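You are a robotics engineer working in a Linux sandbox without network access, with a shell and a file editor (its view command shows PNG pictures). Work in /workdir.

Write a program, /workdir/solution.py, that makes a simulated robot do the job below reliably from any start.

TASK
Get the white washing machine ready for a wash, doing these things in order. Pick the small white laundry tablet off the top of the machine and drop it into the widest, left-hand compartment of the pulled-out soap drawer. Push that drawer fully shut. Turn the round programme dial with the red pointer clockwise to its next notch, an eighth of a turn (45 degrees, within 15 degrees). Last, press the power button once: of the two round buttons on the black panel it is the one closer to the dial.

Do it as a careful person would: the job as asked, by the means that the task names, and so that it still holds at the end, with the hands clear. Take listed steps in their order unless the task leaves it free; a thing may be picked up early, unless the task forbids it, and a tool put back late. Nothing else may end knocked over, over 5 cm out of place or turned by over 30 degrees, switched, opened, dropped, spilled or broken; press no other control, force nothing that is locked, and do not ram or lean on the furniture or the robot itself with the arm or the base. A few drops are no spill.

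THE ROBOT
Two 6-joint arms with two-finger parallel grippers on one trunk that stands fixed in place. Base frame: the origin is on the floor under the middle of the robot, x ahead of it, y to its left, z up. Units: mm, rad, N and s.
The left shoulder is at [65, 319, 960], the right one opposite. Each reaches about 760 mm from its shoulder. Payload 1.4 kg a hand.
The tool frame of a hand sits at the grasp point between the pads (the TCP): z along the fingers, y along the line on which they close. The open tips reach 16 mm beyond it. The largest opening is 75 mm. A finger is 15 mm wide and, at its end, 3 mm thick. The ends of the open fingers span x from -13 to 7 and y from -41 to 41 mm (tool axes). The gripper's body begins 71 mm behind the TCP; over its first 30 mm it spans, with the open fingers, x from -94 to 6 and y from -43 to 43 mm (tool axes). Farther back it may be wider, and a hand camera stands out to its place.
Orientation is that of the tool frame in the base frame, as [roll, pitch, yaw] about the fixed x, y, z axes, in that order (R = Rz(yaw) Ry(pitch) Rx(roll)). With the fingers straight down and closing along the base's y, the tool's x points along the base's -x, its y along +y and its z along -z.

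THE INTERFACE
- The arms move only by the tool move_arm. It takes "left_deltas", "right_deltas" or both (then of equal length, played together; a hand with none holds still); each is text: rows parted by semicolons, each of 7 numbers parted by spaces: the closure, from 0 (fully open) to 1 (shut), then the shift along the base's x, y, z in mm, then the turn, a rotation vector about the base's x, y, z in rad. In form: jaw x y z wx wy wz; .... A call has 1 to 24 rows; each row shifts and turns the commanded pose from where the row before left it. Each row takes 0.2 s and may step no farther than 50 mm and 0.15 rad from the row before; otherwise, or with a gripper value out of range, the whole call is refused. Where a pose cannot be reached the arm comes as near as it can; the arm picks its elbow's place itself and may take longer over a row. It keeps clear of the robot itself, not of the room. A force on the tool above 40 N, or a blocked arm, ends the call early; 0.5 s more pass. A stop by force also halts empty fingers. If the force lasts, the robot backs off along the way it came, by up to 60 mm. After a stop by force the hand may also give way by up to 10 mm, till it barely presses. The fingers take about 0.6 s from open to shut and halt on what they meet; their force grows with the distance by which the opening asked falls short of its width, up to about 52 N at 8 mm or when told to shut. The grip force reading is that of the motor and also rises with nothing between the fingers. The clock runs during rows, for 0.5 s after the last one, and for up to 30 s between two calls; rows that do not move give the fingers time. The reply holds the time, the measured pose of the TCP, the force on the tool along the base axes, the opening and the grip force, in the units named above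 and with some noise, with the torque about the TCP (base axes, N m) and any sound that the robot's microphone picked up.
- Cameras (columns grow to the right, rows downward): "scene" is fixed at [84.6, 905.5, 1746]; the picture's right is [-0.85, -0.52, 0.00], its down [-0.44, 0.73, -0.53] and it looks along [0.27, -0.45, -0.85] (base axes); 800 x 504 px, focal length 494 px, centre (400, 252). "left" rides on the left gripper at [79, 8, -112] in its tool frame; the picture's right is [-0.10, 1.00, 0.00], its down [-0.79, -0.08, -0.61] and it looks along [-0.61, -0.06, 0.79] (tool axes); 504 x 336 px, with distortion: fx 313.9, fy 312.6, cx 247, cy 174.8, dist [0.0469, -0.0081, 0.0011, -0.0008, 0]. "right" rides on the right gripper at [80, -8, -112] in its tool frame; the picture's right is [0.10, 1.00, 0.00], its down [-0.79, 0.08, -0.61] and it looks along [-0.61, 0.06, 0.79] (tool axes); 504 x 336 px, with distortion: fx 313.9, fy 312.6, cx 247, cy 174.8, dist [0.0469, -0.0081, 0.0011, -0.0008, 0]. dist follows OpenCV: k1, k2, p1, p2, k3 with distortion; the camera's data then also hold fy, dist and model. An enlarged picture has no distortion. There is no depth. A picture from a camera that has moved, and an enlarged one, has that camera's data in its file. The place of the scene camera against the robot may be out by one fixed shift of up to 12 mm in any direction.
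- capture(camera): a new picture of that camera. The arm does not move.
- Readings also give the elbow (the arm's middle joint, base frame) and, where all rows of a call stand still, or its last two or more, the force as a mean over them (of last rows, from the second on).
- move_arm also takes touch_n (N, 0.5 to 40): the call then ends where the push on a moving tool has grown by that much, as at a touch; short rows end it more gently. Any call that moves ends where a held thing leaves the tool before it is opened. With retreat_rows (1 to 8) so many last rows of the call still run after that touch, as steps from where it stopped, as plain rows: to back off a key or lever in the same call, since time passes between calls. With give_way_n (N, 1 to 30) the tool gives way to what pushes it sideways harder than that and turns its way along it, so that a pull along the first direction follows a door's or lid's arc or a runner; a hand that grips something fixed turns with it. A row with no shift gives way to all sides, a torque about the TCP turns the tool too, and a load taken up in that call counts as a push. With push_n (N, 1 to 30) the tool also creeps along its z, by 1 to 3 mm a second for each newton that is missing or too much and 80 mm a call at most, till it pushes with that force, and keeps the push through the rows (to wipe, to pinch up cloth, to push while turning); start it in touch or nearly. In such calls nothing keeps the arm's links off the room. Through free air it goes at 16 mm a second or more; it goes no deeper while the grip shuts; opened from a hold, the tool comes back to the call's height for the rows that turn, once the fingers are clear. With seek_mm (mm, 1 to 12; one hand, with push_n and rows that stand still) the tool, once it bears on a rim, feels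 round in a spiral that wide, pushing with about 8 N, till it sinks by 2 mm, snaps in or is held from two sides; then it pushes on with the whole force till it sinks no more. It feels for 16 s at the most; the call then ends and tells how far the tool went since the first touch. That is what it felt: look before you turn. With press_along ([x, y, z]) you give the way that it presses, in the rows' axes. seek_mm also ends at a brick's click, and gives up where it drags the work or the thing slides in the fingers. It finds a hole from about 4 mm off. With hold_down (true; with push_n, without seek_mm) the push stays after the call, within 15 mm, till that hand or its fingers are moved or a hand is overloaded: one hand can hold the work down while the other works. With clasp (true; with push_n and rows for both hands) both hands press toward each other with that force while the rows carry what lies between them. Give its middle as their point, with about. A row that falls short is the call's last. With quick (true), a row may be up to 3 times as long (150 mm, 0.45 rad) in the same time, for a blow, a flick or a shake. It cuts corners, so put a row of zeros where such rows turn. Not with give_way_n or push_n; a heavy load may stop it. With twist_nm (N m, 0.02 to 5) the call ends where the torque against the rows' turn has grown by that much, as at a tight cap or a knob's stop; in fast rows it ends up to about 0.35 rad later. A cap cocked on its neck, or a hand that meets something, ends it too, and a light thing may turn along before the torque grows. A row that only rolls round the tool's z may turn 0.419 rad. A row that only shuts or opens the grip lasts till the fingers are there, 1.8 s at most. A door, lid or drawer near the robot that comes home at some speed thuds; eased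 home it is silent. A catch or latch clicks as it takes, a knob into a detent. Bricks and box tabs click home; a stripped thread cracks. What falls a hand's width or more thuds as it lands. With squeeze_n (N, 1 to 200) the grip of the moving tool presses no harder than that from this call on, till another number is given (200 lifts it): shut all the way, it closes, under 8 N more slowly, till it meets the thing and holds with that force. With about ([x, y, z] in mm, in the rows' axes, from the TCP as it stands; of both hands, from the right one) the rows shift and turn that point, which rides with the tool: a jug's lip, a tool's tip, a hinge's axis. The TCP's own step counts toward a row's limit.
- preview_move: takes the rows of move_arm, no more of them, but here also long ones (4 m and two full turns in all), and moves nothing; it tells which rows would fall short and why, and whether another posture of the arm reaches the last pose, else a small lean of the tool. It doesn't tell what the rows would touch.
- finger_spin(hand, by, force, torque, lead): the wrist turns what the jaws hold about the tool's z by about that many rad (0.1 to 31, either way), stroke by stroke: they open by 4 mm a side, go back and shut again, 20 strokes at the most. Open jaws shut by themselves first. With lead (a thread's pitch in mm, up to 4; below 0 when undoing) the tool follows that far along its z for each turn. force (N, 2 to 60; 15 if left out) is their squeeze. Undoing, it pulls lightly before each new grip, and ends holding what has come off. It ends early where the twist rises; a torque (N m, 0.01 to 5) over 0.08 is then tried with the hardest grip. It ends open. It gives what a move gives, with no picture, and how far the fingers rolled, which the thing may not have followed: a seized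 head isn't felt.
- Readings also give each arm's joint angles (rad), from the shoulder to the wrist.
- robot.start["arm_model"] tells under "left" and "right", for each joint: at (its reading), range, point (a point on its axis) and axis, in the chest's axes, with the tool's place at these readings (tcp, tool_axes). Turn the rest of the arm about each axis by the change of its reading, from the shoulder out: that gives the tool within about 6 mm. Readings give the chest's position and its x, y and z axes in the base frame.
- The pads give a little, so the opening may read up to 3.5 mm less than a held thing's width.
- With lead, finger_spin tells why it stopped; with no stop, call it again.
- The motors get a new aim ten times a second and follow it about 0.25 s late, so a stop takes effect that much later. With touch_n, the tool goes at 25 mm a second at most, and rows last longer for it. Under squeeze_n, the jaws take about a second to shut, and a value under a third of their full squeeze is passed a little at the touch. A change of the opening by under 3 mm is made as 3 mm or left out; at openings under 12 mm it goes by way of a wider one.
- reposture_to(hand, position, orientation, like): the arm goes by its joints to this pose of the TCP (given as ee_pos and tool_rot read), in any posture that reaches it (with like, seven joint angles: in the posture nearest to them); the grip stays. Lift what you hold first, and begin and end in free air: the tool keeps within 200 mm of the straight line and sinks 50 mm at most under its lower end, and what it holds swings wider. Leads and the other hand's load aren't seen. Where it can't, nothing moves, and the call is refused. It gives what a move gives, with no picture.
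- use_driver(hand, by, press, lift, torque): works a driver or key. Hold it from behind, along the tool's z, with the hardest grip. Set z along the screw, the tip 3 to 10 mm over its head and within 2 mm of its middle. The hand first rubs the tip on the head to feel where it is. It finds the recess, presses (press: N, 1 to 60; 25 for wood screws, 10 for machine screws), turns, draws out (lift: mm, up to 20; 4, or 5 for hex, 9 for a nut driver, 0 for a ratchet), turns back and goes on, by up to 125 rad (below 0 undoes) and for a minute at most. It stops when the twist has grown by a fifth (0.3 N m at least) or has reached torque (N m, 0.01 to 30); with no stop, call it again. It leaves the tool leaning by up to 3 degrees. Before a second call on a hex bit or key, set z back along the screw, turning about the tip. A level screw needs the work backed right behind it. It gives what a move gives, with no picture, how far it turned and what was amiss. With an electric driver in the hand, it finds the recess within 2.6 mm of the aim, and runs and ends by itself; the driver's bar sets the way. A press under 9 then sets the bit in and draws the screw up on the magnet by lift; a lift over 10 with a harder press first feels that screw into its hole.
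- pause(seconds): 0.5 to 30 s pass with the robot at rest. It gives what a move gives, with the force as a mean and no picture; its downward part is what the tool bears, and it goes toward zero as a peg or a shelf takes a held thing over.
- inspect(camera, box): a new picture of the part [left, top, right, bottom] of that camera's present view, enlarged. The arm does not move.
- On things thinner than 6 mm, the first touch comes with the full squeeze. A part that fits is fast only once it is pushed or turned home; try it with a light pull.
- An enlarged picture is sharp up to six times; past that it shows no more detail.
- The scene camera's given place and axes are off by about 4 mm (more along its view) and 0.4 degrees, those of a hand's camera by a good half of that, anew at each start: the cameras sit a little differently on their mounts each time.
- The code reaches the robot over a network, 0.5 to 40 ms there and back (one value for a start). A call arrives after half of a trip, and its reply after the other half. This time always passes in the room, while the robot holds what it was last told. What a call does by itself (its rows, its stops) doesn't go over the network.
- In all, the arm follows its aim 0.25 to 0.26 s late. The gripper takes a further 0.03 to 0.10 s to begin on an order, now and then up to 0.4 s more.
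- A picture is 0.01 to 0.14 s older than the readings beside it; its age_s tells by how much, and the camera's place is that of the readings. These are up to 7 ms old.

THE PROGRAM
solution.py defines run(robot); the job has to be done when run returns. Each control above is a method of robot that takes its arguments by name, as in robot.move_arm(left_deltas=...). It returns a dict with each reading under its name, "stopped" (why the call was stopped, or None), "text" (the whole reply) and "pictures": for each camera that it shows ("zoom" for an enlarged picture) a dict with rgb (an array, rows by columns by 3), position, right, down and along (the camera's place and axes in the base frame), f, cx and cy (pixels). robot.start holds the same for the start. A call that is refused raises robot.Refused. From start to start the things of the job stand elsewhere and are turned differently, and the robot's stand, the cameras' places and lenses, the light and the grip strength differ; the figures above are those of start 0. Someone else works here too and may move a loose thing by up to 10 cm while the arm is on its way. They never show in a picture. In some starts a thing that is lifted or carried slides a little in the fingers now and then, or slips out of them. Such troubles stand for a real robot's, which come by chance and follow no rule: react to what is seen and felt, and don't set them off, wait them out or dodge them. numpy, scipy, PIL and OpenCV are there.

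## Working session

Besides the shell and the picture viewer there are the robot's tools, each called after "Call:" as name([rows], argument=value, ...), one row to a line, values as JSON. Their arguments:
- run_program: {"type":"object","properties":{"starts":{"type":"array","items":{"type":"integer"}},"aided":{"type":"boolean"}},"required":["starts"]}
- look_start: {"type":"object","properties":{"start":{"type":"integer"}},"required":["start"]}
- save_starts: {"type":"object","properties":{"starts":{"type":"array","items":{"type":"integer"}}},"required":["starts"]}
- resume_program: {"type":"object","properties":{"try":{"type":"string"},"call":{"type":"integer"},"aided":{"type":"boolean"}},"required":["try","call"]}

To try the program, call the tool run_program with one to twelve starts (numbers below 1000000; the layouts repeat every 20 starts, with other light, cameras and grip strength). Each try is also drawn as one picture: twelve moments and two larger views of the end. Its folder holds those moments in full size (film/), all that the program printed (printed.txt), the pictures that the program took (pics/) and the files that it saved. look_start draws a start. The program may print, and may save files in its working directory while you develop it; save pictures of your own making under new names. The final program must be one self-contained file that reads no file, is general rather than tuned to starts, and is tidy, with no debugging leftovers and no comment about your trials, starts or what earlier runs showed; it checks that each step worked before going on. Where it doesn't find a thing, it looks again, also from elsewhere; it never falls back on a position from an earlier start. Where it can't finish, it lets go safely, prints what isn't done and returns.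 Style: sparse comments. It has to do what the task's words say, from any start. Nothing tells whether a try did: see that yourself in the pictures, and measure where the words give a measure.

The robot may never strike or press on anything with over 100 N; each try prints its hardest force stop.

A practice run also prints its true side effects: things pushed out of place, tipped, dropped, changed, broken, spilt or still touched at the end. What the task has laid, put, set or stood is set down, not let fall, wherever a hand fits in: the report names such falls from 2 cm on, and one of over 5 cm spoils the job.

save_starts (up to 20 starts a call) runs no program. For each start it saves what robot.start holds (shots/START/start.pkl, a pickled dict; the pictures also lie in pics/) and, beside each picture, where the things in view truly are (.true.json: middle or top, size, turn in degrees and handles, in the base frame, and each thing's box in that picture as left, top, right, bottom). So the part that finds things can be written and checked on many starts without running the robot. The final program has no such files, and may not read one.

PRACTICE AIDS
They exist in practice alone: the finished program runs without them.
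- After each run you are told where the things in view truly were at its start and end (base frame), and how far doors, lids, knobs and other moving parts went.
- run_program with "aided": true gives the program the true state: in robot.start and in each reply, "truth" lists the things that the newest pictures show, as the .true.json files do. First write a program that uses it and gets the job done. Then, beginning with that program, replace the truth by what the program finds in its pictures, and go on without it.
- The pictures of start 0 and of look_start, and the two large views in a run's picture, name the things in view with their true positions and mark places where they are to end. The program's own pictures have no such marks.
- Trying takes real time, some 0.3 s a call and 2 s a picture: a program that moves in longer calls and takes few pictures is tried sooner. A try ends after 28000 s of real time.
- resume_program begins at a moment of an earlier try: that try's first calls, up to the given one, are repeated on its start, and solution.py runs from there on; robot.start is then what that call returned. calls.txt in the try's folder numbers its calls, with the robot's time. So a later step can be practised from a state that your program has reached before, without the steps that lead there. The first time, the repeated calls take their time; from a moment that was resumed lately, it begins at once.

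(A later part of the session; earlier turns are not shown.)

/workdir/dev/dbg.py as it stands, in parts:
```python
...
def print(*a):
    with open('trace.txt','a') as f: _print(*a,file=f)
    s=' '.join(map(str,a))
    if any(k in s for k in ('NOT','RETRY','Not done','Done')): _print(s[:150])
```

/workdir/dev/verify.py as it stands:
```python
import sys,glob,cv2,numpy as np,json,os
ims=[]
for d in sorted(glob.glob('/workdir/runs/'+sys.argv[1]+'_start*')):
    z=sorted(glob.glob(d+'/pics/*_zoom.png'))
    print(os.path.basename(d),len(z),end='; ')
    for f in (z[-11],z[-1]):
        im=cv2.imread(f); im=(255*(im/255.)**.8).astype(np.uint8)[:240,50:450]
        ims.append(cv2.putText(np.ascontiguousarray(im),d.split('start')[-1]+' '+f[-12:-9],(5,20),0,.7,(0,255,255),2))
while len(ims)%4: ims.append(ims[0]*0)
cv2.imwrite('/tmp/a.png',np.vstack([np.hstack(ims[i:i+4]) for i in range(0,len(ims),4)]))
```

View /tmp/a.png

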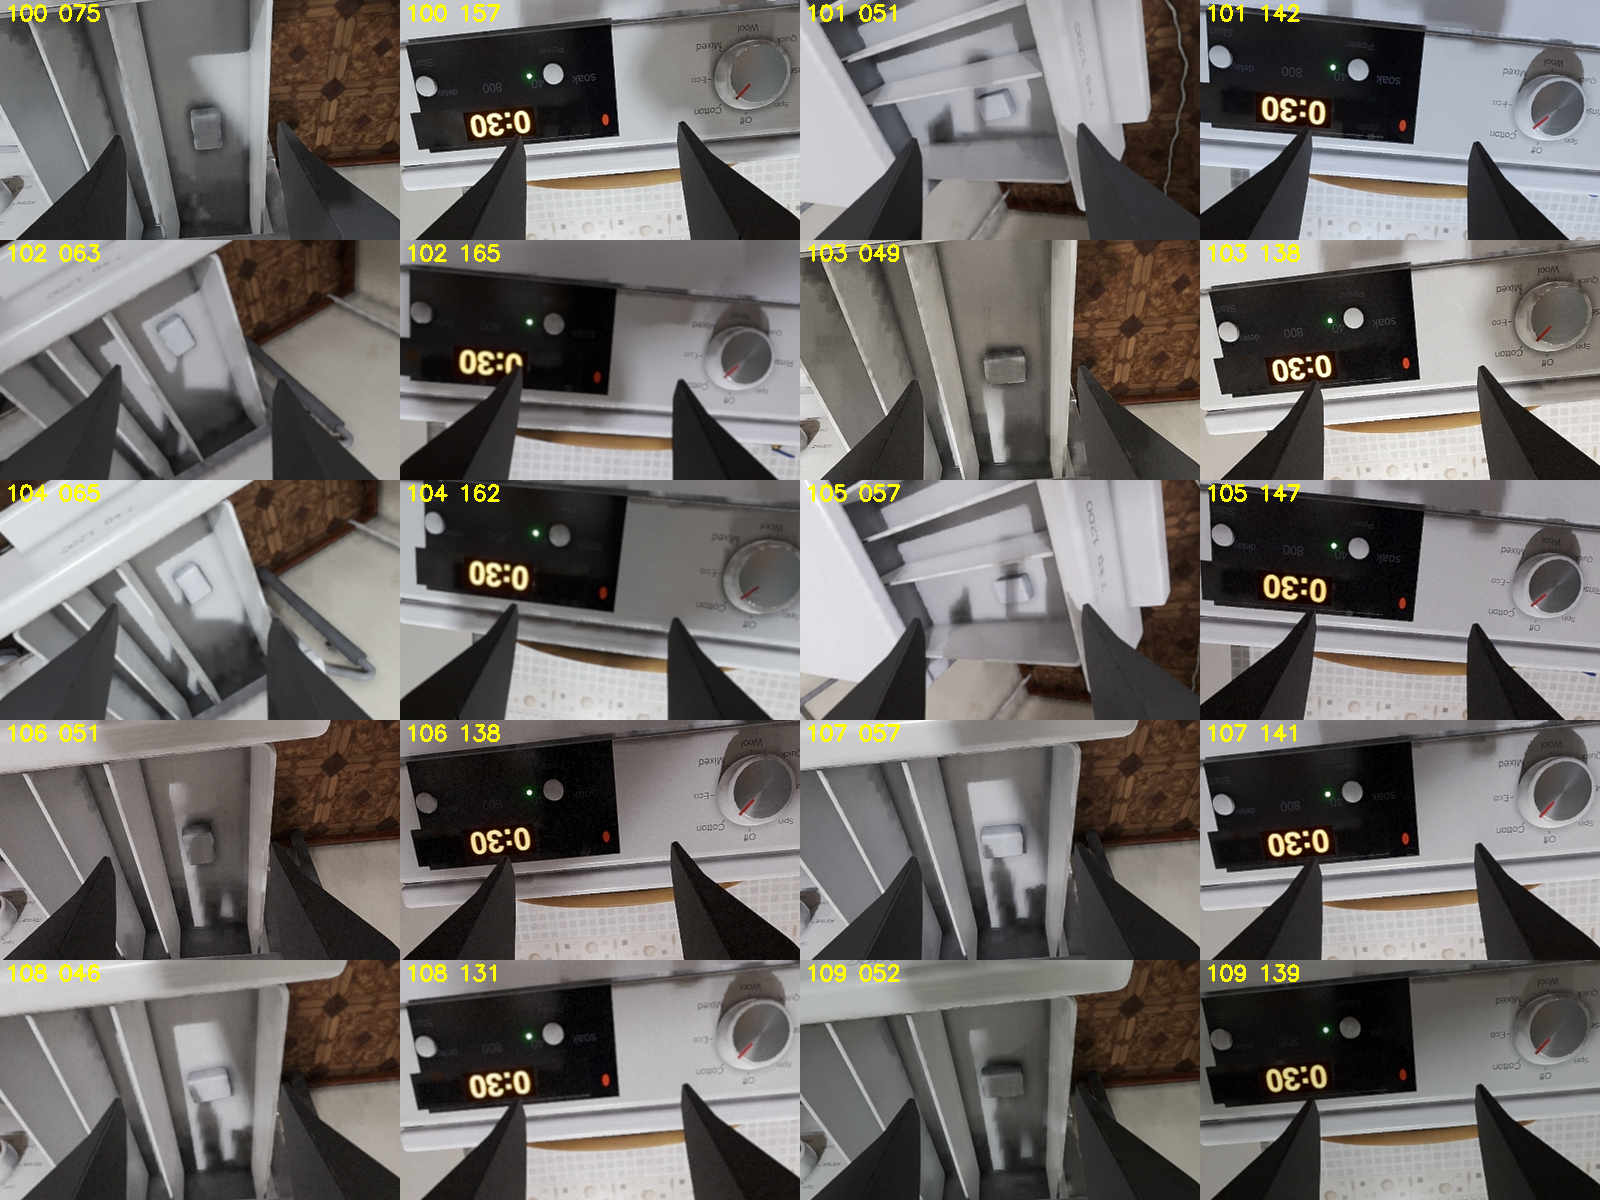

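Call:
run_program(starts=[1210,2311,3412,4513,5614,6715,7816,8917,9018,10119])

```text
start 1210: the program ran to its end; ended at 155 s after 115 calls; force stops 1, the hardest at 40 N; side effects: none; picture: runs/023_start1210/film.png
truly, at the start (base frame, mm): laundry tablet middle [741.0, 332.0, 858.0], turned 146.0 degrees; washing machine soap drawer inside top [587.0, 384.0, 741.0], turned -90.0 degrees; washing machine soap drawer middle [564.0, 341.0, 770.0], slid to 190.0 (shut 0.0, open 200.0); washing machine program dial middle [663.0, 160.0, 776.0], turned to 0.0 degrees (shut 0.0, open 315.0); washing machine power button middle [671.0, 5.0, 760.0], slid to -0.0 (shut 0.0, open 2.0); kettle switch middle [672.0, -451.0, 837.0], turned to -0.0 degrees (shut 0.0, open 14.0); washing machine start button middle [671.0, -100.0, 760.0], slid to -0.0 (shut 0.0, open 2.0); electric kettle middle [737.0, -440.0, 931.0], turned -170.0 degrees
truly, at the end (base frame, mm): laundry tablet middle [806.0, 386.0, 749.0], turned -175.0 degrees; washing machine soap drawer inside top [777.0, 385.0, 741.0], turned -90.0 degrees; washing machine soap drawer middle [754.0, 341.0, 770.0], slid to 0.0 (shut 0.0, open 200.0); washing machine program dial middle [663.0, 160.0, 776.0], turned to 44.8 degrees (shut 0.0, open 315.0); washing machine power button middle [671.0, 5.0, 760.0], slid to -0.0 (shut 0.0, open 2.0); kettle switch middle [672.0, -451.0, 837.0], turned to -0.0 degrees (shut 0.0, open 14.0); washing machine start button middle [671.0, -100.0, 760.0], slid to -0.0 (shut 0.0, open 2.0); electric kettle middle [737.0, -440.0, 931.0], turned -170.0 degrees
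truly, parts that move: washing machine soap drawer slides from 0 (shut) to 200 (open) mm: 190 at the start, 0 to 190 on the way, 0 at the end; washing machine program dial turns from 0 (shut) to 315 (open) degrees: 0 at the start, 0 to 44.8 on the way, 44.8 at the end; washing machine power button slides from 0 (shut) to 2 (open) mm: -0 at the start, -0 to 1 on the way, -0 at the end; kettle switch turns from 0 (shut) to 14 (open) degrees: -0 at the start, -0 to -0 on the way, -0 at the end; washing machine start button slides from 0 (shut) to 2 (open) mm: -0 at the start, -0 to -0 on the way, -0 at the end; washing machine door turns from 0 (shut) to 130 (open) degrees: 0 at the start, 0 to 0 on the way, 0 at the end; kettle lid turns from 0 (shut) to 82 (open) degrees: -0 at the start, -0 to -0 on the way, -0 at the end
Done: tablet in the drawer, drawer shut, dial turned one notch, power button pressed.

start 2311: the program ran to its end; ended at 170 s after 131 calls; force stops 0; side effects: none; picture: runs/023_start2311/film.png
truly, at the start (base frame, mm): laundry tablet middle [390.0, 734.0, 858.0], turned 108.0 degrees; washing machine soap drawer inside top [214.0, 616.0, 741.0], turned -45.0 degrees; washing machine soap drawer middle [229.0, 569.0, 770.0], slid to 190.0 (shut 0.0, open 200.0); washing machine program dial middle [426.0, 511.0, 776.0], turned to 0.0 degrees (shut 0.0, open 315.0); washing machine power button middle [541.0, 407.0, 760.0], slid to -0.0 (shut 0.0, open 2.0)
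truly, at the end (base frame, mm): washing machine soap drawer middle [363.0, 703.0, 770.0], slid to 0.0 (shut 0.0, open 200.0); washing machine program dial middle [426.0, 511.0, 776.0], turned to 45.2 degrees (shut 0.0, open 315.0); washing machine power button middle [541.0, 407.0, 760.0], slid to -0.0 (shut 0.0, open 2.0)
truly, parts that move: washing machine soap drawer slides from 0 (shut) to 200 (open) mm: 190 at the start, -0 to 190 on the way, 0 at the end; washing machine program dial turns from 0 (shut) to 315 (open) degrees: 0 at the start, 0 to 45.2 on the way, 45.2 at the end; washing machine power button slides from 0 (shut) to 2 (open) mm: -0 at the start, -0 to 1.4 on the way, -0 at the end; washing machine door turns from 0 (shut) to 130 (open) degrees: 0 at the start, 0 to 0 on the way, 0 at the end; washing machine start button slides from 0 (shut) to 2 (open) mm: -0 at the start, -0 to -0 on the way, -0 at the end
Done: tablet in the drawer, drawer shut, dial turned one notch, power button pressed.

start 3412: the program ran to its end; ended at 171 s after 112 calls; force stops 0; side effects: none; picture: runs/023_start3412/film.png
truly, at the start (base frame, mm): laundry tablet middle [766.0, 344.0, 858.0], turned 94.0 degrees; washing machine soap drawer middle [614.0, 291.0, 770.0], slid to 190.0 (shut 0.0, open 200.0); washing machine program dial middle [713.0, 110.0, 776.0], turned to 0.0 degrees (shut 0.0, open 315.0); washing machine power button middle [721.0, -45.0, 760.0], slid to -0.0 (shut 0.0, open 2.0); electric kettle middle [787.0, -490.0, 931.0], turned -170.0 degrees
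truly, at the end (base frame, mm): washing machine soap drawer middle [804.0, 291.0, 770.0], slid to 0.0 (shut 0.0, open 200.0); washing machine program dial middle [713.0, 110.0, 776.0], turned to 45.5 degrees (shut 0.0, open 315.0); washing machine power button middle [721.0, -45.0, 760.0], slid to -0.0 (shut 0.0, open 2.0)
truly, parts that move: washing machine soap drawer slides from 0 (shut) to 200 (open) mm: 190 at the start, -0 to 190 on the way, 0 at the end; washing machine program dial turns from 0 (shut) to 315 (open) degrees: 0 at the start, 0 to 45.5 on the way, 45.5 at the end; washing machine power button slides from 0 (shut) to 2 (open) mm: -0 at the start, -0 to 1 on the way, -0 at the end; washing machine door turns from 0 (shut) to 130 (open) degrees: 0 at the start, 0 to 0 on the way, 0 at the end; washing machine start button slides from 0 (shut) to 2 (open) mm: -0 at the start, -0 to -0 on the way, -0 at the end
Done: tablet in the drawer, drawer shut, dial turned one notch, power button pressed.

start 4513: the program ran to its end; ended at 174 s after 121 calls; force stops 1, the hardest at 40 N; side effects: none; picture: runs/023_start4513/film.png
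truly, at the start (base frame, mm): laundry tablet middle [772.0, 378.0, 858.0], turned 107.0 degrees; washing machine soap drawer inside top [637.0, 334.0, 741.0], turned -90.0 degrees; washing machine soap drawer middle [614.0, 291.0, 770.0], slid to 190.0 (shut 0.0, open 200.0); washing machine program dial middle [713.0, 110.0, 776.0], turned to 0.0 degrees (shut 0.0, open 315.0); washing machine power button middle [721.0, -45.0, 760.0], slid to -0.0 (shut 0.0, open 2.0); washing machine start button middle [721.0, -150.0, 760.0], slid to -0.0 (shut 0.0, open 2.0); electric kettle middle [787.0, -490.0, 931.0], turned -170.0 degrees
truly, at the end (base frame, mm): washing machine soap drawer inside top [827.0, 335.0, 741.0], turned -90.0 degrees; washing machine soap drawer middle [804.0, 291.0, 770.0], slid to 0.0 (shut 0.0, open 200.0); washing machine program dial middle [713.0, 110.0, 776.0], turned to 44.4 degrees (shut 0.0, open 315.0); washing machine power button middle [721.0, -45.0, 760.0], slid to -0.0 (shut 0.0, open 2.0)
truly, parts that move: washing machine soap drawer slides from 0 (shut) to 200 (open) mm: 190 at the start, -0 to 190 on the way, 0 at the end; washing machine program dial turns from 0 (shut) to 315 (open) degrees: 0 at the start, 0 to 44.4 on the way, 44.4 at the end; washing machine power button slides from 0 (shut) to 2 (open) mm: -0 at the start, -0 to 1.7 on the way, -0 at the end; washing machine start button slides from 0 (shut) to 2 (open) mm: -0 at the start, -0 to -0 on the way, -0 at the end; washing machine door turns from 0 (shut) to 130 (open) degrees: 0 at the start, 0 to 0 on the way, 0 at the end
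Done: tablet in the drawer, drawer shut, dial turned one notch, power button pressed.

start 5614: the program ran to its end; ended at 182 s after 137 calls; force stops 0; side effects: none; picture: runs/023_start5614/film.png
truly, at the start (base frame, mm): laundry tablet middle [354.0, 783.0, 858.0], turned 92.0 degrees; washing machine soap drawer inside top [179.0, 652.0, 741.0], turned -45.0 degrees; washing machine soap drawer middle [193.0, 604.0, 770.0], slid to 190.0 (shut 0.0, open 200.0); washing machine program dial middle [391.0, 546.0, 776.0], turned to 0.0 degrees (shut 0.0, open 315.0); washing machine power button middle [506.0, 442.0, 760.0], slid to -0.0 (shut 0.0, open 2.0)
truly, at the end (base frame, mm): laundry tablet middle [342.0, 812.0, 749.0], turned 45.0 degrees; washing machine soap drawer middle [328.0, 739.0, 770.0], slid to 0.0 (shut 0.0, open 200.0); washing machine program dial middle [391.0, 546.0, 776.0], turned to 45.0 degrees (shut 0.0, open 315.0); washing machine power button middle [506.0, 442.0, 760.0], slid to -0.0 (shut 0.0, open 2.0)
truly, parts that move: washing machine soap drawer slides from 0 (shut) to 200 (open) mm: 190 at the start, -0 to 190 on the way, 0 at the end; washing machine program dial turns from 0 (shut) to 315 (open) degrees: 0 at the start, 0 to 45 on the way, 45 at the end; washing machine power button slides from 0 (shut) to 2 (open) mm: -0 at the start, -0 to 1.7 on the way, -0 at the end; washing machine start button slides from 0 (shut) to 2 (open) mm: -0 at the start, -0 to -0 on the way, -0 at the end; washer water lever turns from 0 (shut) to 90 (open) degrees: 0 at the start, 0 to 0 on the way, 0 at the end; washing machine door turns from 0 (shut) to 130 (open) degrees: 0 at the start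, 0 to 0 on the way, 0 at the end
Done: tablet in the drawer, drawer shut, dial turned one notch, power button pressed.

start 6715: the program ran to its end; ended at 176 s after 120 calls; force stops 0; side effects: none; picture: runs/023_start6715/film.png
truly, at the start (base frame, mm): laundry tablet middle [752.0, 285.0, 858.0], turned -77.0 degrees; washing machine soap drawer inside top [637.0, 285.0, 741.0], turned -90.0 degrees; washing machine soap drawer middle [614.0, 241.0, 770.0], slid to 190.0 (shut 0.0, open 200.0); washing machine program dial middle [713.0, 60.0, 776.0], turned to 0.0 degrees (shut 0.0, open 315.0); washing machine power button middle [721.0, -95.0, 760.0], slid to -0.0 (shut 0.0, open 2.0); washing machine start button middle [721.0, -200.0, 760.0], slid to -0.0 (shut 0.0, open 2.0)
truly, at the end (base frame, mm): washing machine soap drawer inside top [827.0, 285.0, 741.0], turned -90.0 degrees; washing machine soap drawer middle [804.0, 241.0, 770.0], slid to 0.0 (shut 0.0, open 200.0); washing machine program dial middle [713.0, 60.0, 776.0], turned to 44.4 degrees (shut 0.0, open 315.0); washing machine power button middle [721.0, -95.0, 760.0], slid to -0.0 (shut 0.0, open 2.0)
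truly, parts that move: washing machine soap drawer slides from 0 (shut) to 200 (open) mm: 190 at the start, -0 to 190 on the way, 0 at the end; washing machine program dial turns from 0 (shut) to 315 (open) degrees: 0 at the start, 0 to 44.4 on the way, 44.4 at the end; washing machine power button slides from 0 (shut) to 2 (open) mm: -0 at the start, -0 to 1.9 on the way, -0 at the end; washing machine start button slides from 0 (shut) to 2 (open) mm: -0 at the start, -0 to -0 on the way, -0 at the end; washing machine door turns from 0 (shut) to 130 (open) degrees: 0 at the start, 0 to 0 on the way, 0 at the end
Done: tablet in the drawer, drawer shut, dial turned one notch, power button pressed.

start 7816: the program ran to its end; ended at 168 s after 132 calls; force stops 0; side effects: none; picture: runs/023_start7816/film.png
truly, at the start (base frame, mm): laundry tablet middle [775.0, -252.0, 858.0], turned -122.0 degrees; washing machine soap drawer inside top [687.0, -72.0, 741.0], turned -135.0 degrees; washing machine soap drawer middle [640.0, -87.0, 770.0], slid to 190.0 (shut 0.0, open 200.0); washing machine program dial middle [582.0, -285.0, 776.0], turned to 0.0 degrees (shut 0.0, open 315.0); washing machine power button middle [478.0, -400.0, 760.0], slid to -0.0 (shut 0.0, open 2.0); fridge freezer door middle [357.0, 524.0, 1238.0], turned to 0.0 degrees (shut 0.0, open 112.0); washing machine start button middle [404.0, -474.0, 760.0], slid to -0.0 (shut 0.0, open 2.0); round wooden board middle [640.0, -483.0, 858.0], turned -105.0 degrees
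truly, at the end (base frame, mm): laundry tablet middle [818.0, -204.0, 749.0], turned -117.0 degrees; washing machine soap drawer middle [774.0, -222.0, 770.0], slid to -0.0 (shut 0.0, open 200.0); washing machine program dial middle [582.0, -285.0, 776.0], turned to 44.6 degrees (shut 0.0, open 315.0); washing machine power button middle [478.0, -400.0, 760.0], slid to -0.0 (shut 0.0, open 2.0); washing machine start button middle [404.0, -474.0, 760.0], slid to -0.0 (shut 0.0, open 2.0); fridge freezer door middle [357.0, 524.0, 1238.0], turned to 0.0 degrees (shut 0.0, open 112.0); electric kettle middle [210.0, -761.0, 931.0], turned 145.0 degrees; round wooden board middle [640.0, -483.0, 858.0], turned -105.0 degrees
truly, parts that move: washing machine soap drawer slides from 0 (shut) to 200 (open) mm: 190 at the start, -0 to 190 on the way, -0 at the end; washing machine program dial turns from 0 (shut) to 315 (open) degrees: 0 at the start, 0 to 44.6 on the way, 44.6 at the end; washing machine power button slides from 0 (shut) to 2 (open) mm: -0 at the start, -0 to 1 on the way, -0 at the end; fridge freezer door turns from 0 (shut) to 112 (open) degrees: 0 at the start, 0 to 0 on the way, 0 at the end; washing machine start button slides from 0 (shut) to 2 (open) mm: -0 at the start, -0 to -0 on the way, -0 at the end; washing machine door turns from 0 (shut) to 130 (open) degrees: 0 at the start, 0 to 0 on the way, 0 at the end
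Done: tablet in the drawer, drawer shut, dial turned one notch, power button pressed.

start 8917: the program ran to its end; ended at 169 s after 118 calls; force stops 0; side effects: none; picture: runs/023_start8917/film.png
truly, at the start (base frame, mm): laundry tablet middle [750.0, 330.0, 858.0], turned 19.0 degrees; washing machine soap drawer inside top [637.0, 334.0, 741.0], turned -90.0 degrees; washing machine soap drawer middle [614.0, 291.0, 770.0], slid to 190.0 (shut 0.0, open 200.0); washing machine program dial middle [713.0, 110.0, 776.0], turned to 0.0 degrees (shut 0.0, open 315.0); washing machine start button middle [721.0, -150.0, 760.0], slid to -0.0 (shut 0.0, open 2.0); kettle switch middle [722.0, -501.0, 837.0], turned to -0.0 degrees (shut 0.0, open 14.0); electric kettle middle [787.0, -490.0, 931.0], turned -170.0 degrees
truly, at the end (base frame, mm): washing machine soap drawer middle [804.0, 291.0, 770.0], slid to 0.0 (shut 0.0, open 200.0); washing machine program dial middle [713.0, 110.0, 776.0], turned to 44.3 degrees (shut 0.0, open 315.0); washing machine power button middle [721.0, -45.0, 760.0], slid to -0.0 (shut 0.0, open 2.0)
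truly, parts that move: washing machine soap drawer slides from 0 (shut) to 200 (open) mm: 190 at the start, -0 to 190 on the way, 0 at the end; washing machine program dial turns from 0 (shut) to 315 (open) degrees: 0 at the start, 0 to 44.3 on the way, 44.3 at the end; washing machine start button slides from 0 (shut) to 2 (open) mm: -0 at the start, -0 to -0 on the way, -0 at the end; kettle switch turns from 0 (shut) to 14 (open) degrees: -0 at the start, -0 to -0 on the way, -0 at the end; washing machine door turns from 0 (shut) to 130 (open) degrees: 0 at the start, 0 to 0 on the way, 0 at the end; washing machine power button slides from 0 (shut) to 2 (open) mm: -0 at the start, -0 to 1.2 on the way, -0 at the end
Done: tablet in the drawer, drawer shut, dial turned one notch, power button pressed.

start 9018: the program ran to its end; ended at 178 s after 124 calls; force stops 0; side effects: none; picture: runs/023_start9018/film.png
truly, at the start (base frame, mm): laundry tablet middle [766.0, 341.0, 858.0], turned 180.0 degrees; washing machine soap drawer inside top [637.0, 334.0, 741.0], turned -90.0 degrees; washing machine soap drawer middle [614.0, 291.0, 770.0], slid to 190.0 (shut 0.0, open 200.0); washing machine program dial middle [713.0, 110.0, 776.0], turned to 0.0 degrees (shut 0.0, open 315.0); kettle switch middle [722.0, -501.0, 837.0], turned to -0.0 degrees (shut 0.0, open 14.0); electric kettle middle [787.0, -490.0, 931.0], turned -170.0 degrees
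truly, at the end (base frame, mm): washing machine soap drawer middle [804.0, 291.0, 770.0], slid to 0.0 (shut 0.0, open 200.0); washing machine program dial middle [713.0, 110.0, 776.0], turned to 44.7 degrees (shut 0.0, open 315.0); washing machine power button middle [721.0, -45.0, 760.0], slid to -0.0 (shut 0.0, open 2.0)
truly, parts that move: washing machine soap drawer slides from 0 (shut) to 200 (open) mm: 190 at the start, -0 to 190 on the way, 0 at the end; washing machine program dial turns from 0 (shut) to 315 (open) degrees: 0 at the start, 0 to 44.7 on the way, 44.7 at the end; kettle switch turns from 0 (shut) to 14 (open) degrees: -0 at the start, -0 to -0 on the way, -0 at the end; washing machine power button slides from 0 (shut) to 2 (open) mm: -0 at the start, -0 to 2 on the way, -0 at the end; washing machine door turns from 0 (shut) to 130 (open) degrees: 0 at the start, 0 to 0 on the way, 0 at the end; washing machine start button slides from 0 (shut) to 2 (open) mm: -0 at the start, -0 to -0 on the way, -0 at the end
Done: tablet in the drawer, drawer shut, dial turned one notch, power button pressed.

start 10119: the program ran to its end; ended at 184 s after 128 calls; force stops 0; side effects: none; picture: runs/023_start10119/film.png
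truly, at the start (base frame, mm): laundry tablet middle [788.0, 304.0, 858.0], turned 118.0 degrees; washing machine soap drawer inside top [637.0, 334.0, 741.0], turned -90.0 degrees; washing machine soap drawer middle [614.0, 291.0, 770.0], slid to 190.0 (shut 0.0, open 200.0); washing machine program dial middle [713.0, 110.0, 776.0], turned to 0.0 degrees (shut 0.0, open 315.0); washing machine power button middle [721.0, -45.0, 760.0], slid to -0.0 (shut 0.0, open 2.0); washing machine start button middle [721.0, -150.0, 760.0], slid to -0.0 (shut 0.0, open 2.0); kettle switch middle [722.0, -501.0, 837.0], turned to -0.0 degrees (shut 0.0, open 14.0); electric kettle middle [787.0, -490.0, 931.0], turned -170.0 degrees
truly, at the end (base frame, mm): washing machine soap drawer middle [804.0, 291.0, 770.0], slid to 0.0 (shut 0.0, open 200.0); washing machine program dial middle [713.0, 110.0, 776.0], turned to 45.3 degrees (shut 0.0, open 315.0); washing machine power button middle [721.0, -45.0, 760.0], slid to -0.0 (shut 0.0, open 2.0)
truly, parts that move: washing machine soap drawer slides from 0 (shut) to 200 (open) mm: 190 at the start, -0 to 190 on the way, 0 at the end; washing machine program dial turns from 0 (shut) to 315 (open) degrees: 0 at the start, 0 to 45.3 on the way, 45.3 at the end; washing machine power button slides from 0 (shut) to 2 (open) mm: -0 at the start, -0 to 1.2 on the way, -0 at the end; washing machine start button slides from 0 (shut) to 2 (open) mm: -0 at the start, -0 to -0 on the way, -0 at the end; kettle switch turns from 0 (shut) to 14 (open) degrees: -0 at the start, -0 to -0 on the way, -0 at the end; washing machine door turns from 0 (shut) to 130 (open) degrees: 0 at the start, 0 to 0 on the way, 0 at the end
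Done: tablet in the drawer, drawer shut, dial turned one notch, power button pressed.
```

```bash
cd /workdir/dev; python verify.py 023
```

```text
023_start10119 15; 023_start1210 15; 023_start2311 16; 023_start3412 15; 023_start4513 15; 023_start5614 17; 023_start6715 15; 023_start7816 15; 023_start8917 16; 023_start9018 15; 
```

View /tmp/a.png

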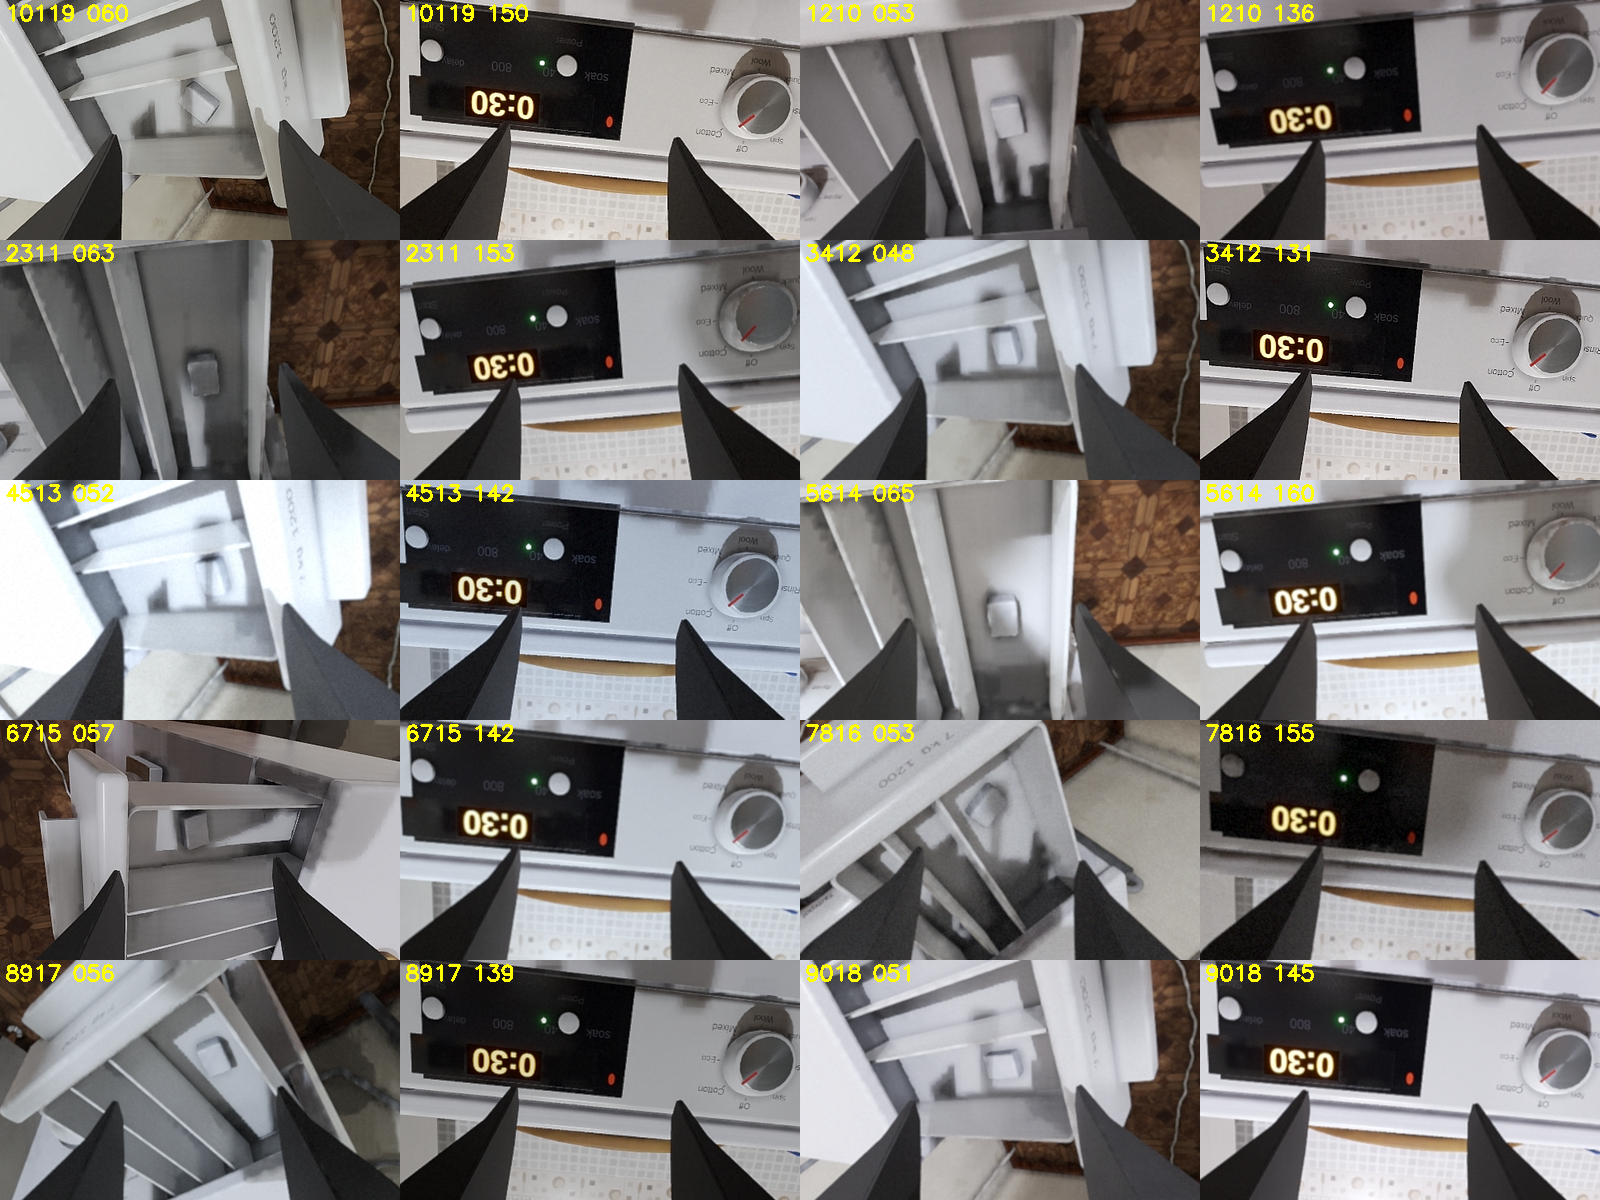

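```bash
cd /workdir/runs; for d in 022_start101 023_start1210 023_start4513; do echo $d; grep -v 's move_arm$\|s inspect$' $d/calls.txt | head; grep -n inspect $d/calls.txt | cut -d: -f2 | tr '\n' ';'; echo; done; grep -B3 -A3 "says.*force\|says.*Force" 021_start42/trace.txt | cut -c1-260; python - <<'E'
import cv2,glob,numpy as np
z=sorted(glob.glob('/workdir/runs/023_start5614/pics/*_zoom.png'))[:6]
ims=[cv2.putText(cv2.resize(cv2.imread(f),(420,280)),f[-12:-9],(5,20),0,.7,(0,255,255),2) for f in z]
cv2.imwrite('/tmp/a.png',np.vstack([np.hstack(ims[i:i+3]) for i in range(0,len(ims),3)]))
E
```

```text
022_start101
1 2.6 s inspect;3 10.7 s inspect;5 15.1 s inspect;27 39.5 s inspect;43 57.3 s inspect;45 64.3 s inspect;74 91.0 s inspect;77 97.2 s inspect;79 101.2 s inspect;84 105.3 s inspect;99 126.6 s inspect;102 138.4 s inspect;105 143.8 s inspect;107 145.7 s inspect;119 162.7 s inspect;
023_start1210
1 2.8 s inspect;3 10.0 s inspect;5 15.2 s inspect;28 40.5 s inspect;44 56.6 s inspect;48 66.1 s inspect;75 90.9 s inspect;77 96.0 s inspect;79 99.9 s inspect;84 104.0 s inspect;96 120.2 s inspect;98 124.3 s inspect;100 128.3 s inspect;103 131.5 s inspect;113 146.8 s inspect;
023_start4513
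1 2.5 s inspect;3 10.1 s inspect;5 14.4 s inspect;27 38.7 s inspect;43 58.4 s inspect;47 68.3 s inspect;76 94.7 s inspect;79 101.0 s inspect;81 105.0 s inspect;87 109.9 s inspect;99 127.2 s inspect;102 138.9 s inspect;104 142.8 s inspect;106 144.8 s inspect;119 162.4 s inspect;
  look 10 0.78 87 by [-1.6 -0.7  0.7] [ 3.1  0.3 -3.5] at [-243.6  183.5  797.1   -3.7   74.2    2.9] 
 push from [-241.5  185.   795.3   -0.    75.     0. ]
 push to [-34.5 185.  795.3  -0.   75.    0. ] [ 0.2 -1.2 -1.1] [-2.8 -0.  -2. ] None
   call 77 says ['heard: click', 'stopped in row 1 (right hand): the force on the tool passed its limit at 40 N (the readings are from after the stop); the commanded pose is now the measured one'] stopped in row 1 (right hand): the force on the tool passed its
  press 38 True stopped in row 1 (right hand): the force on the tool passed its limit at 40 N (the readings are from after the stop); the commanded pose is now the measured one [24.6 -1.9  0.6] [-1.8 -2.6  1.4]
  look 11 0.79 92 by [ 5.9  5.1 -0.9] [ 0.9 -3.   2.8] at [-68.6 115.1 879.1   2.6  33.4   1.1] 
 drawer True 0 0.0
```

View /tmp/a.png

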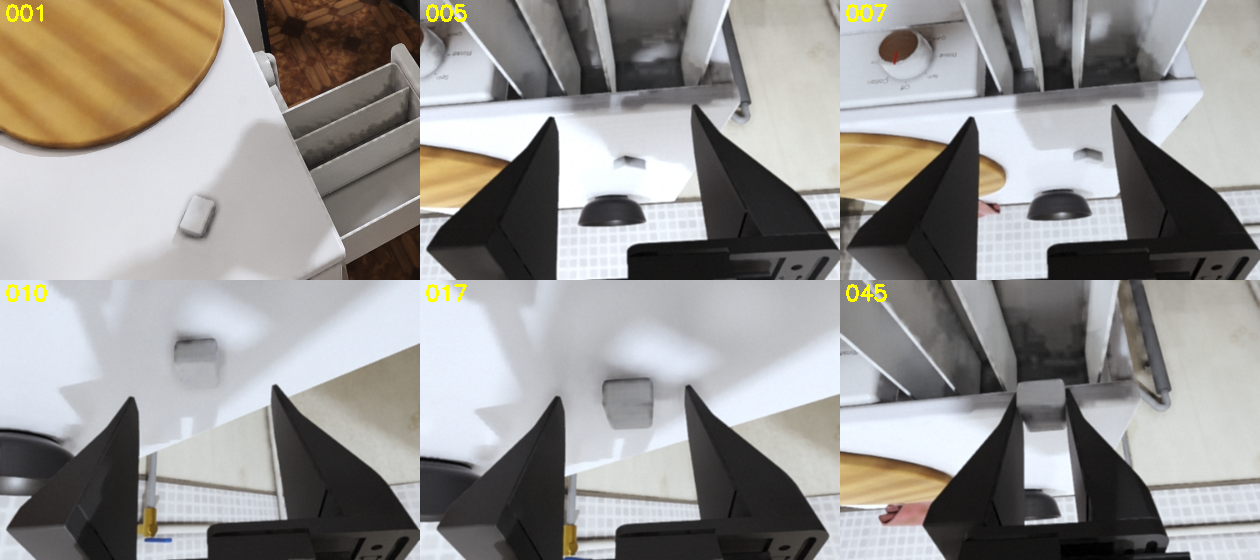

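```bash
cd /workdir/runs; for d in 022_start101 023_start1210 023_start4513 021_start42 023_start3412; do echo $d; awk '{printf "%s%s:%.1f ", ($4=="inspect"?"\n I":""), $1, $2-p; p=$2}' $d/calls.txt | sed -n '6,9p'; echo; done; cp /workdir/solution.py /workdir/dev/final_v1.py
```

```text
022_start101
 I43:0.0 44:7.0 
 I45:0.0 46:3.1 47:0.7 48:0.8 49:0.7 50:0.8 51:0.7 52:0.7 53:0.8 54:0.7 55:0.8 56:0.9 57:0.7 58:0.8 59:0.7 60:0.7 61:0.8 62:0.7 63:0.7 64:0.8 65:0.7 66:0.7 67:0.8 68:0.7 69:0.7 70:1.0 71:1.1 72:3.0 73:1.4 
 I74:0.0 75:4.8 76:1.4 
 I77:0.0 78:4.0 

023_start1210
 I44:0.0 45:6.9 46:1.3 47:1.3 
 I48:0.0 49:3.1 50:0.9 51:0.8 52:0.7 53:0.7 54:0.8 55:0.7 56:0.8 57:0.7 58:0.7 59:0.8 60:0.8 61:0.9 62:0.7 63:0.8 64:0.8 65:0.7 66:0.7 67:0.7 68:0.8 69:0.7 70:0.7 71:0.7 72:0.9 73:1.2 74:3.0 
 I75:0.0 76:5.1 
 I77:0.0 78:3.9 

023_start4513
 I43:0.1 44:7.2 45:1.3 46:1.4 
 I47:0.0 48:2.9 49:0.8 50:0.7 51:0.8 52:0.8 53:0.7 54:0.8 55:0.8 56:0.7 57:0.8 58:0.7 59:0.8 60:0.8 61:0.7 62:0.8 63:0.8 64:0.7 65:0.8 66:0.7 67:0.7 68:0.8 69:0.7 70:0.8 71:0.7 72:0.8 73:1.0 74:1.2 75:3.1 
 I76:0.0 77:4.9 78:1.4 
 I79:0.0 80:4.0 

021_start42
 I14:0.0 15:0.7 16:1.3 17:1.4 18:1.3 19:1.3 20:1.3 21:0.8 22:0.7 23:0.8 24:1.3 25:0.7 26:0.7 27:0.8 28:0.7 29:0.7 30:0.8 31:0.7 32:0.7 33:1.4 
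 I34:0.0 35:1.8 36:0.7 37:0.7 38:0.7 39:0.7 40:0.7 41:1.4 42:2.1 43:0.7 44:0.7 45:0.8 46:0.7 47:1.4 48:3.8 
 I49:0.0 50:7.6 
 I51:0.0 52:2.6 53:0.8 54:0.7 55:0.8 56:0.9 57:0.7 58:0.7 59:0.8 60:0.7 61:0.7 62:0.7 63:0.8 64:0.7 65:0.7 66:0.8 67:0.7 68:0.7 69:0.7 70:0.7 71:0.7 72:0.7 73:0.8 74:0.7 75:0.7 76:0.7 77:0.7 78:0.9 79:0.7 80:0.8 81:0.7 82:0.7 83:0.7 84:0.7 85:0.9 86:1.1 87:3.4 88:1.3 

023_start3412
 I40:0.1 41:7.0 42:1.4 
 I43:0.0 44:2.9 45:0.7 46:0.8 47:0.8 48:0.7 49:0.8 50:0.7 51:0.8 52:0.8 53:0.7 54:0.8 55:0.8 56:0.7 57:0.8 58:0.7 59:0.8 60:0.7 61:0.8 62:0.7 63:0.8 64:0.7 65:1.2 66:4.6 67:1.4 
 I68:0.0 69:5.1 
 I70:0.1 71:3.9 
```

```bash
cd /workdir; cat > solution.py <<'E'
def run(robot):
    print("heard:", robot.start.get("heard"), "| stopped:", robot.start.get("stopped"))
E
```

```text
(no output)
```

Call:
resume_program(try="022_start101", call=70)

```text
start 101: the program ran to its end; ended at 85 s after 0 calls; force stops 1, the hardest at 40 N; side effects: washer drawer is still touched; picture: runs/024_start101/film.png
truly, at the start (base frame, mm): laundry tablet middle [746.0, 380.0, 858.0], turned -43.0 degrees; washing machine soap drawer inside top [637.0, 334.0, 741.0], turned -90.0 degrees; washing machine soap drawer middle [614.0, 291.0, 770.0], slid to 190.0 (shut 0.0, open 200.0); washing machine program dial middle [713.0, 110.0, 776.0], turned to 0.0 degrees (shut 0.0, open 315.0); kettle switch middle [722.0, -501.0, 837.0], turned to -0.0 degrees (shut 0.0, open 14.0); electric kettle middle [787.0, -490.0, 931.0], turned -170.0 degrees
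truly, at the end (base frame, mm): washing machine soap drawer middle [804.0, 291.0, 770.0], slid to -0.0 (shut 0.0, open 200.0); washing machine program dial middle [713.0, 110.0, 776.0], turned to 0.0 degrees (shut 0.0, open 315.0); round wooden board middle [894.0, 11.0, 858.0], turned -60.0 degrees; kettle switch middle [722.0, -501.0, 837.0], turned to -0.0 degrees (shut 0.0, open 14.0); washing machine door middle [720.0, 103.0, 442.0], turned to 0.0 degrees (shut 0.0, open 130.0); black bowl middle [1115.0, 250.0, 878.0], turned -90.0 degrees; electric kettle middle [787.0, -490.0, 931.0], turned -170.0 degrees
truly, parts that move: washing machine soap drawer slides from 0 (shut) to 200 (open) mm: 190 at the start, -0 to 190 on the way, -0 at the end; washing machine program dial turns from 0 (shut) to 315 (open) degrees: 0 at the start, 0 to 0 on the way, 0 at the end; kettle switch turns from 0 (shut) to 14 (open) degrees: -0 at the start, -0 to -0 on the way, -0 at the end; washing machine door turns from 0 (shut) to 130 (open) degrees: 0 at the start, 0 to 0 on the way, 0 at the end
heard: click | stopped: stopped in row 1 (left hand): the force on the tool passed its limit at 40 N (the readings are from after the stop); the commanded pose is now the measured one
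```

Call:
resume_program(try="023_start1210", call=72)

```text
start 1210: the program ran to its end; ended at 87 s after 0 calls; force stops 1, the hardest at 40 N; side effects: none; picture: runs/025_start1210/film.png
truly, at the start (base frame, mm): laundry tablet middle [741.0, 332.0, 858.0], turned 146.0 degrees; washing machine soap drawer inside top [587.0, 384.0, 741.0], turned -90.0 degrees; washing machine soap drawer middle [564.0, 341.0, 770.0], slid to 190.0 (shut 0.0, open 200.0); washing machine program dial middle [663.0, 160.0, 776.0], turned to 0.0 degrees (shut 0.0, open 315.0); washing machine power button middle [671.0, 5.0, 760.0], slid to -0.0 (shut 0.0, open 2.0); kettle switch middle [672.0, -451.0, 837.0], turned to -0.0 degrees (shut 0.0, open 14.0); washing machine start button middle [671.0, -100.0, 760.0], slid to -0.0 (shut 0.0, open 2.0); electric kettle middle [737.0, -440.0, 931.0], turned -170.0 degrees
truly, at the end (base frame, mm): laundry tablet middle [806.0, 386.0, 749.0], turned -175.0 degrees; washing machine soap drawer inside top [777.0, 385.0, 741.0], turned -90.0 degrees; washing machine soap drawer middle [754.0, 341.0, 770.0], slid to 0.0 (shut 0.0, open 200.0); washing machine program dial middle [663.0, 160.0, 776.0], turned to 0.0 degrees (shut 0.0, open 315.0); washing machine power button middle [671.0, 5.0, 760.0], slid to -0.0 (shut 0.0, open 2.0); kettle switch middle [672.0, -451.0, 837.0], turned to -0.0 degrees (shut 0.0, open 14.0); round wooden board middle [844.0, 61.0, 858.0], turned -60.0 degrees; washing machine start button middle [671.0, -100.0, 760.0], slid to -0.0 (shut 0.0, open 2.0); electric kettle middle [737.0, -440.0, 931.0], turned -170.0 degrees; washing machine door middle [670.0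, 153.0, 442.0], turned to 0.0 degrees (shut 0.0, open 130.0); black bowl middle [1065.0, 300.0, 878.0], turned -90.0 degrees
truly, parts that move: washing machine soap drawer slides from 0 (shut) to 200 (open) mm: 190 at the start, 0 to 190 on the way, 0 at the end; washing machine program dial turns from 0 (shut) to 315 (open) degrees: 0 at the start, 0 to 0 on the way, 0 at the end; washing machine power button slides from 0 (shut) to 2 (open) mm: -0 at the start, -0 to -0 on the way, -0 at the end; kettle switch turns from 0 (shut) to 14 (open) degrees: -0 at the start, -0 to -0 on the way, -0 at the end; washing machine start button slides from 0 (shut) to 2 (open) mm: -0 at the start, -0 to -0 on the way, -0 at the end; washing machine door turns from 0 (shut) to 130 (open) degrees: 0 at the start, 0 to 0 on the way, 0 at the end
heard: click | stopped: stopped in row 1 (left hand): the force on the tool passed its limit at 40 N (the readings are from after the stop); the commanded pose is now the measured one
```

Call:
resume_program(try="023_start4513", call=73)

```text
start 4513: the program ran to its end; ended at 90 s after 0 calls; force stops 1, the hardest at 40 N; side effects: washer drawer is still touched; picture: runs/026_start4513/film.png
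truly, at the start (base frame, mm): laundry tablet middle [772.0, 378.0, 858.0], turned 107.0 degrees; washing machine soap drawer inside top [637.0, 334.0, 741.0], turned -90.0 degrees; washing machine soap drawer middle [614.0, 291.0, 770.0], slid to 190.0 (shut 0.0, open 200.0); washing machine program dial middle [713.0, 110.0, 776.0], turned to 0.0 degrees (shut 0.0, open 315.0); washing machine power button middle [721.0, -45.0, 760.0], slid to -0.0 (shut 0.0, open 2.0); washing machine start button middle [721.0, -150.0, 760.0], slid to -0.0 (shut 0.0, open 2.0); electric kettle middle [787.0, -490.0, 931.0], turned -170.0 degrees
truly, at the end (base frame, mm): washing machine soap drawer inside top [827.0, 335.0, 741.0], turned -90.0 degrees; washing machine soap drawer middle [804.0, 291.0, 770.0], slid to -0.0 (shut 0.0, open 200.0); washing machine program dial middle [713.0, 110.0, 776.0], turned to 0.0 degrees (shut 0.0, open 315.0); washing machine power button middle [721.0, -45.0, 760.0], slid to -0.0 (shut 0.0, open 2.0); round wooden board middle [894.0, 11.0, 858.0], turned -60.0 degrees; washing machine start button middle [721.0, -150.0, 760.0], slid to -0.0 (shut 0.0, open 2.0); washing machine door middle [720.0, 103.0, 442.0], turned to 0.0 degrees (shut 0.0, open 130.0); black bowl middle [1115.0, 250.0, 878.0], turned -90.0 degrees; electric kettle middle [787.0, -490.0, 931.0], turned -170.0 degrees
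truly, parts that move: washing machine soap drawer slides from 0 (shut) to 200 (open) mm: 190 at the start, -0 to 190 on the way, -0 at the end; washing machine program dial turns from 0 (shut) to 315 (open) degrees: 0 at the start, 0 to 0 on the way, 0 at the end; washing machine power button slides from 0 (shut) to 2 (open) mm: -0 at the start, -0 to -0 on the way, -0 at the end; washing machine start button slides from 0 (shut) to 2 (open) mm: -0 at the start, -0 to -0 on the way, -0 at the end; washing machine door turns from 0 (shut) to 130 (open) degrees: 0 at the start, 0 to 0 on the way, 0 at the end
heard: click | stopped: stopped in row 1 (left hand): the force on the tool passed its limit at 40 N (the readings are from after the stop); the commanded pose is now the measured one
```

```bash
cd /workdir; cp dev/final_v1.py solution.py; md5sum solution.py runs/023_start4513/solution.py
```

```text
2498773ffb9e3689121d04bc2f560801  solution.py
2498773ffb9e3689121d04bc2f560801  runs/023_start4513/solution.py
```

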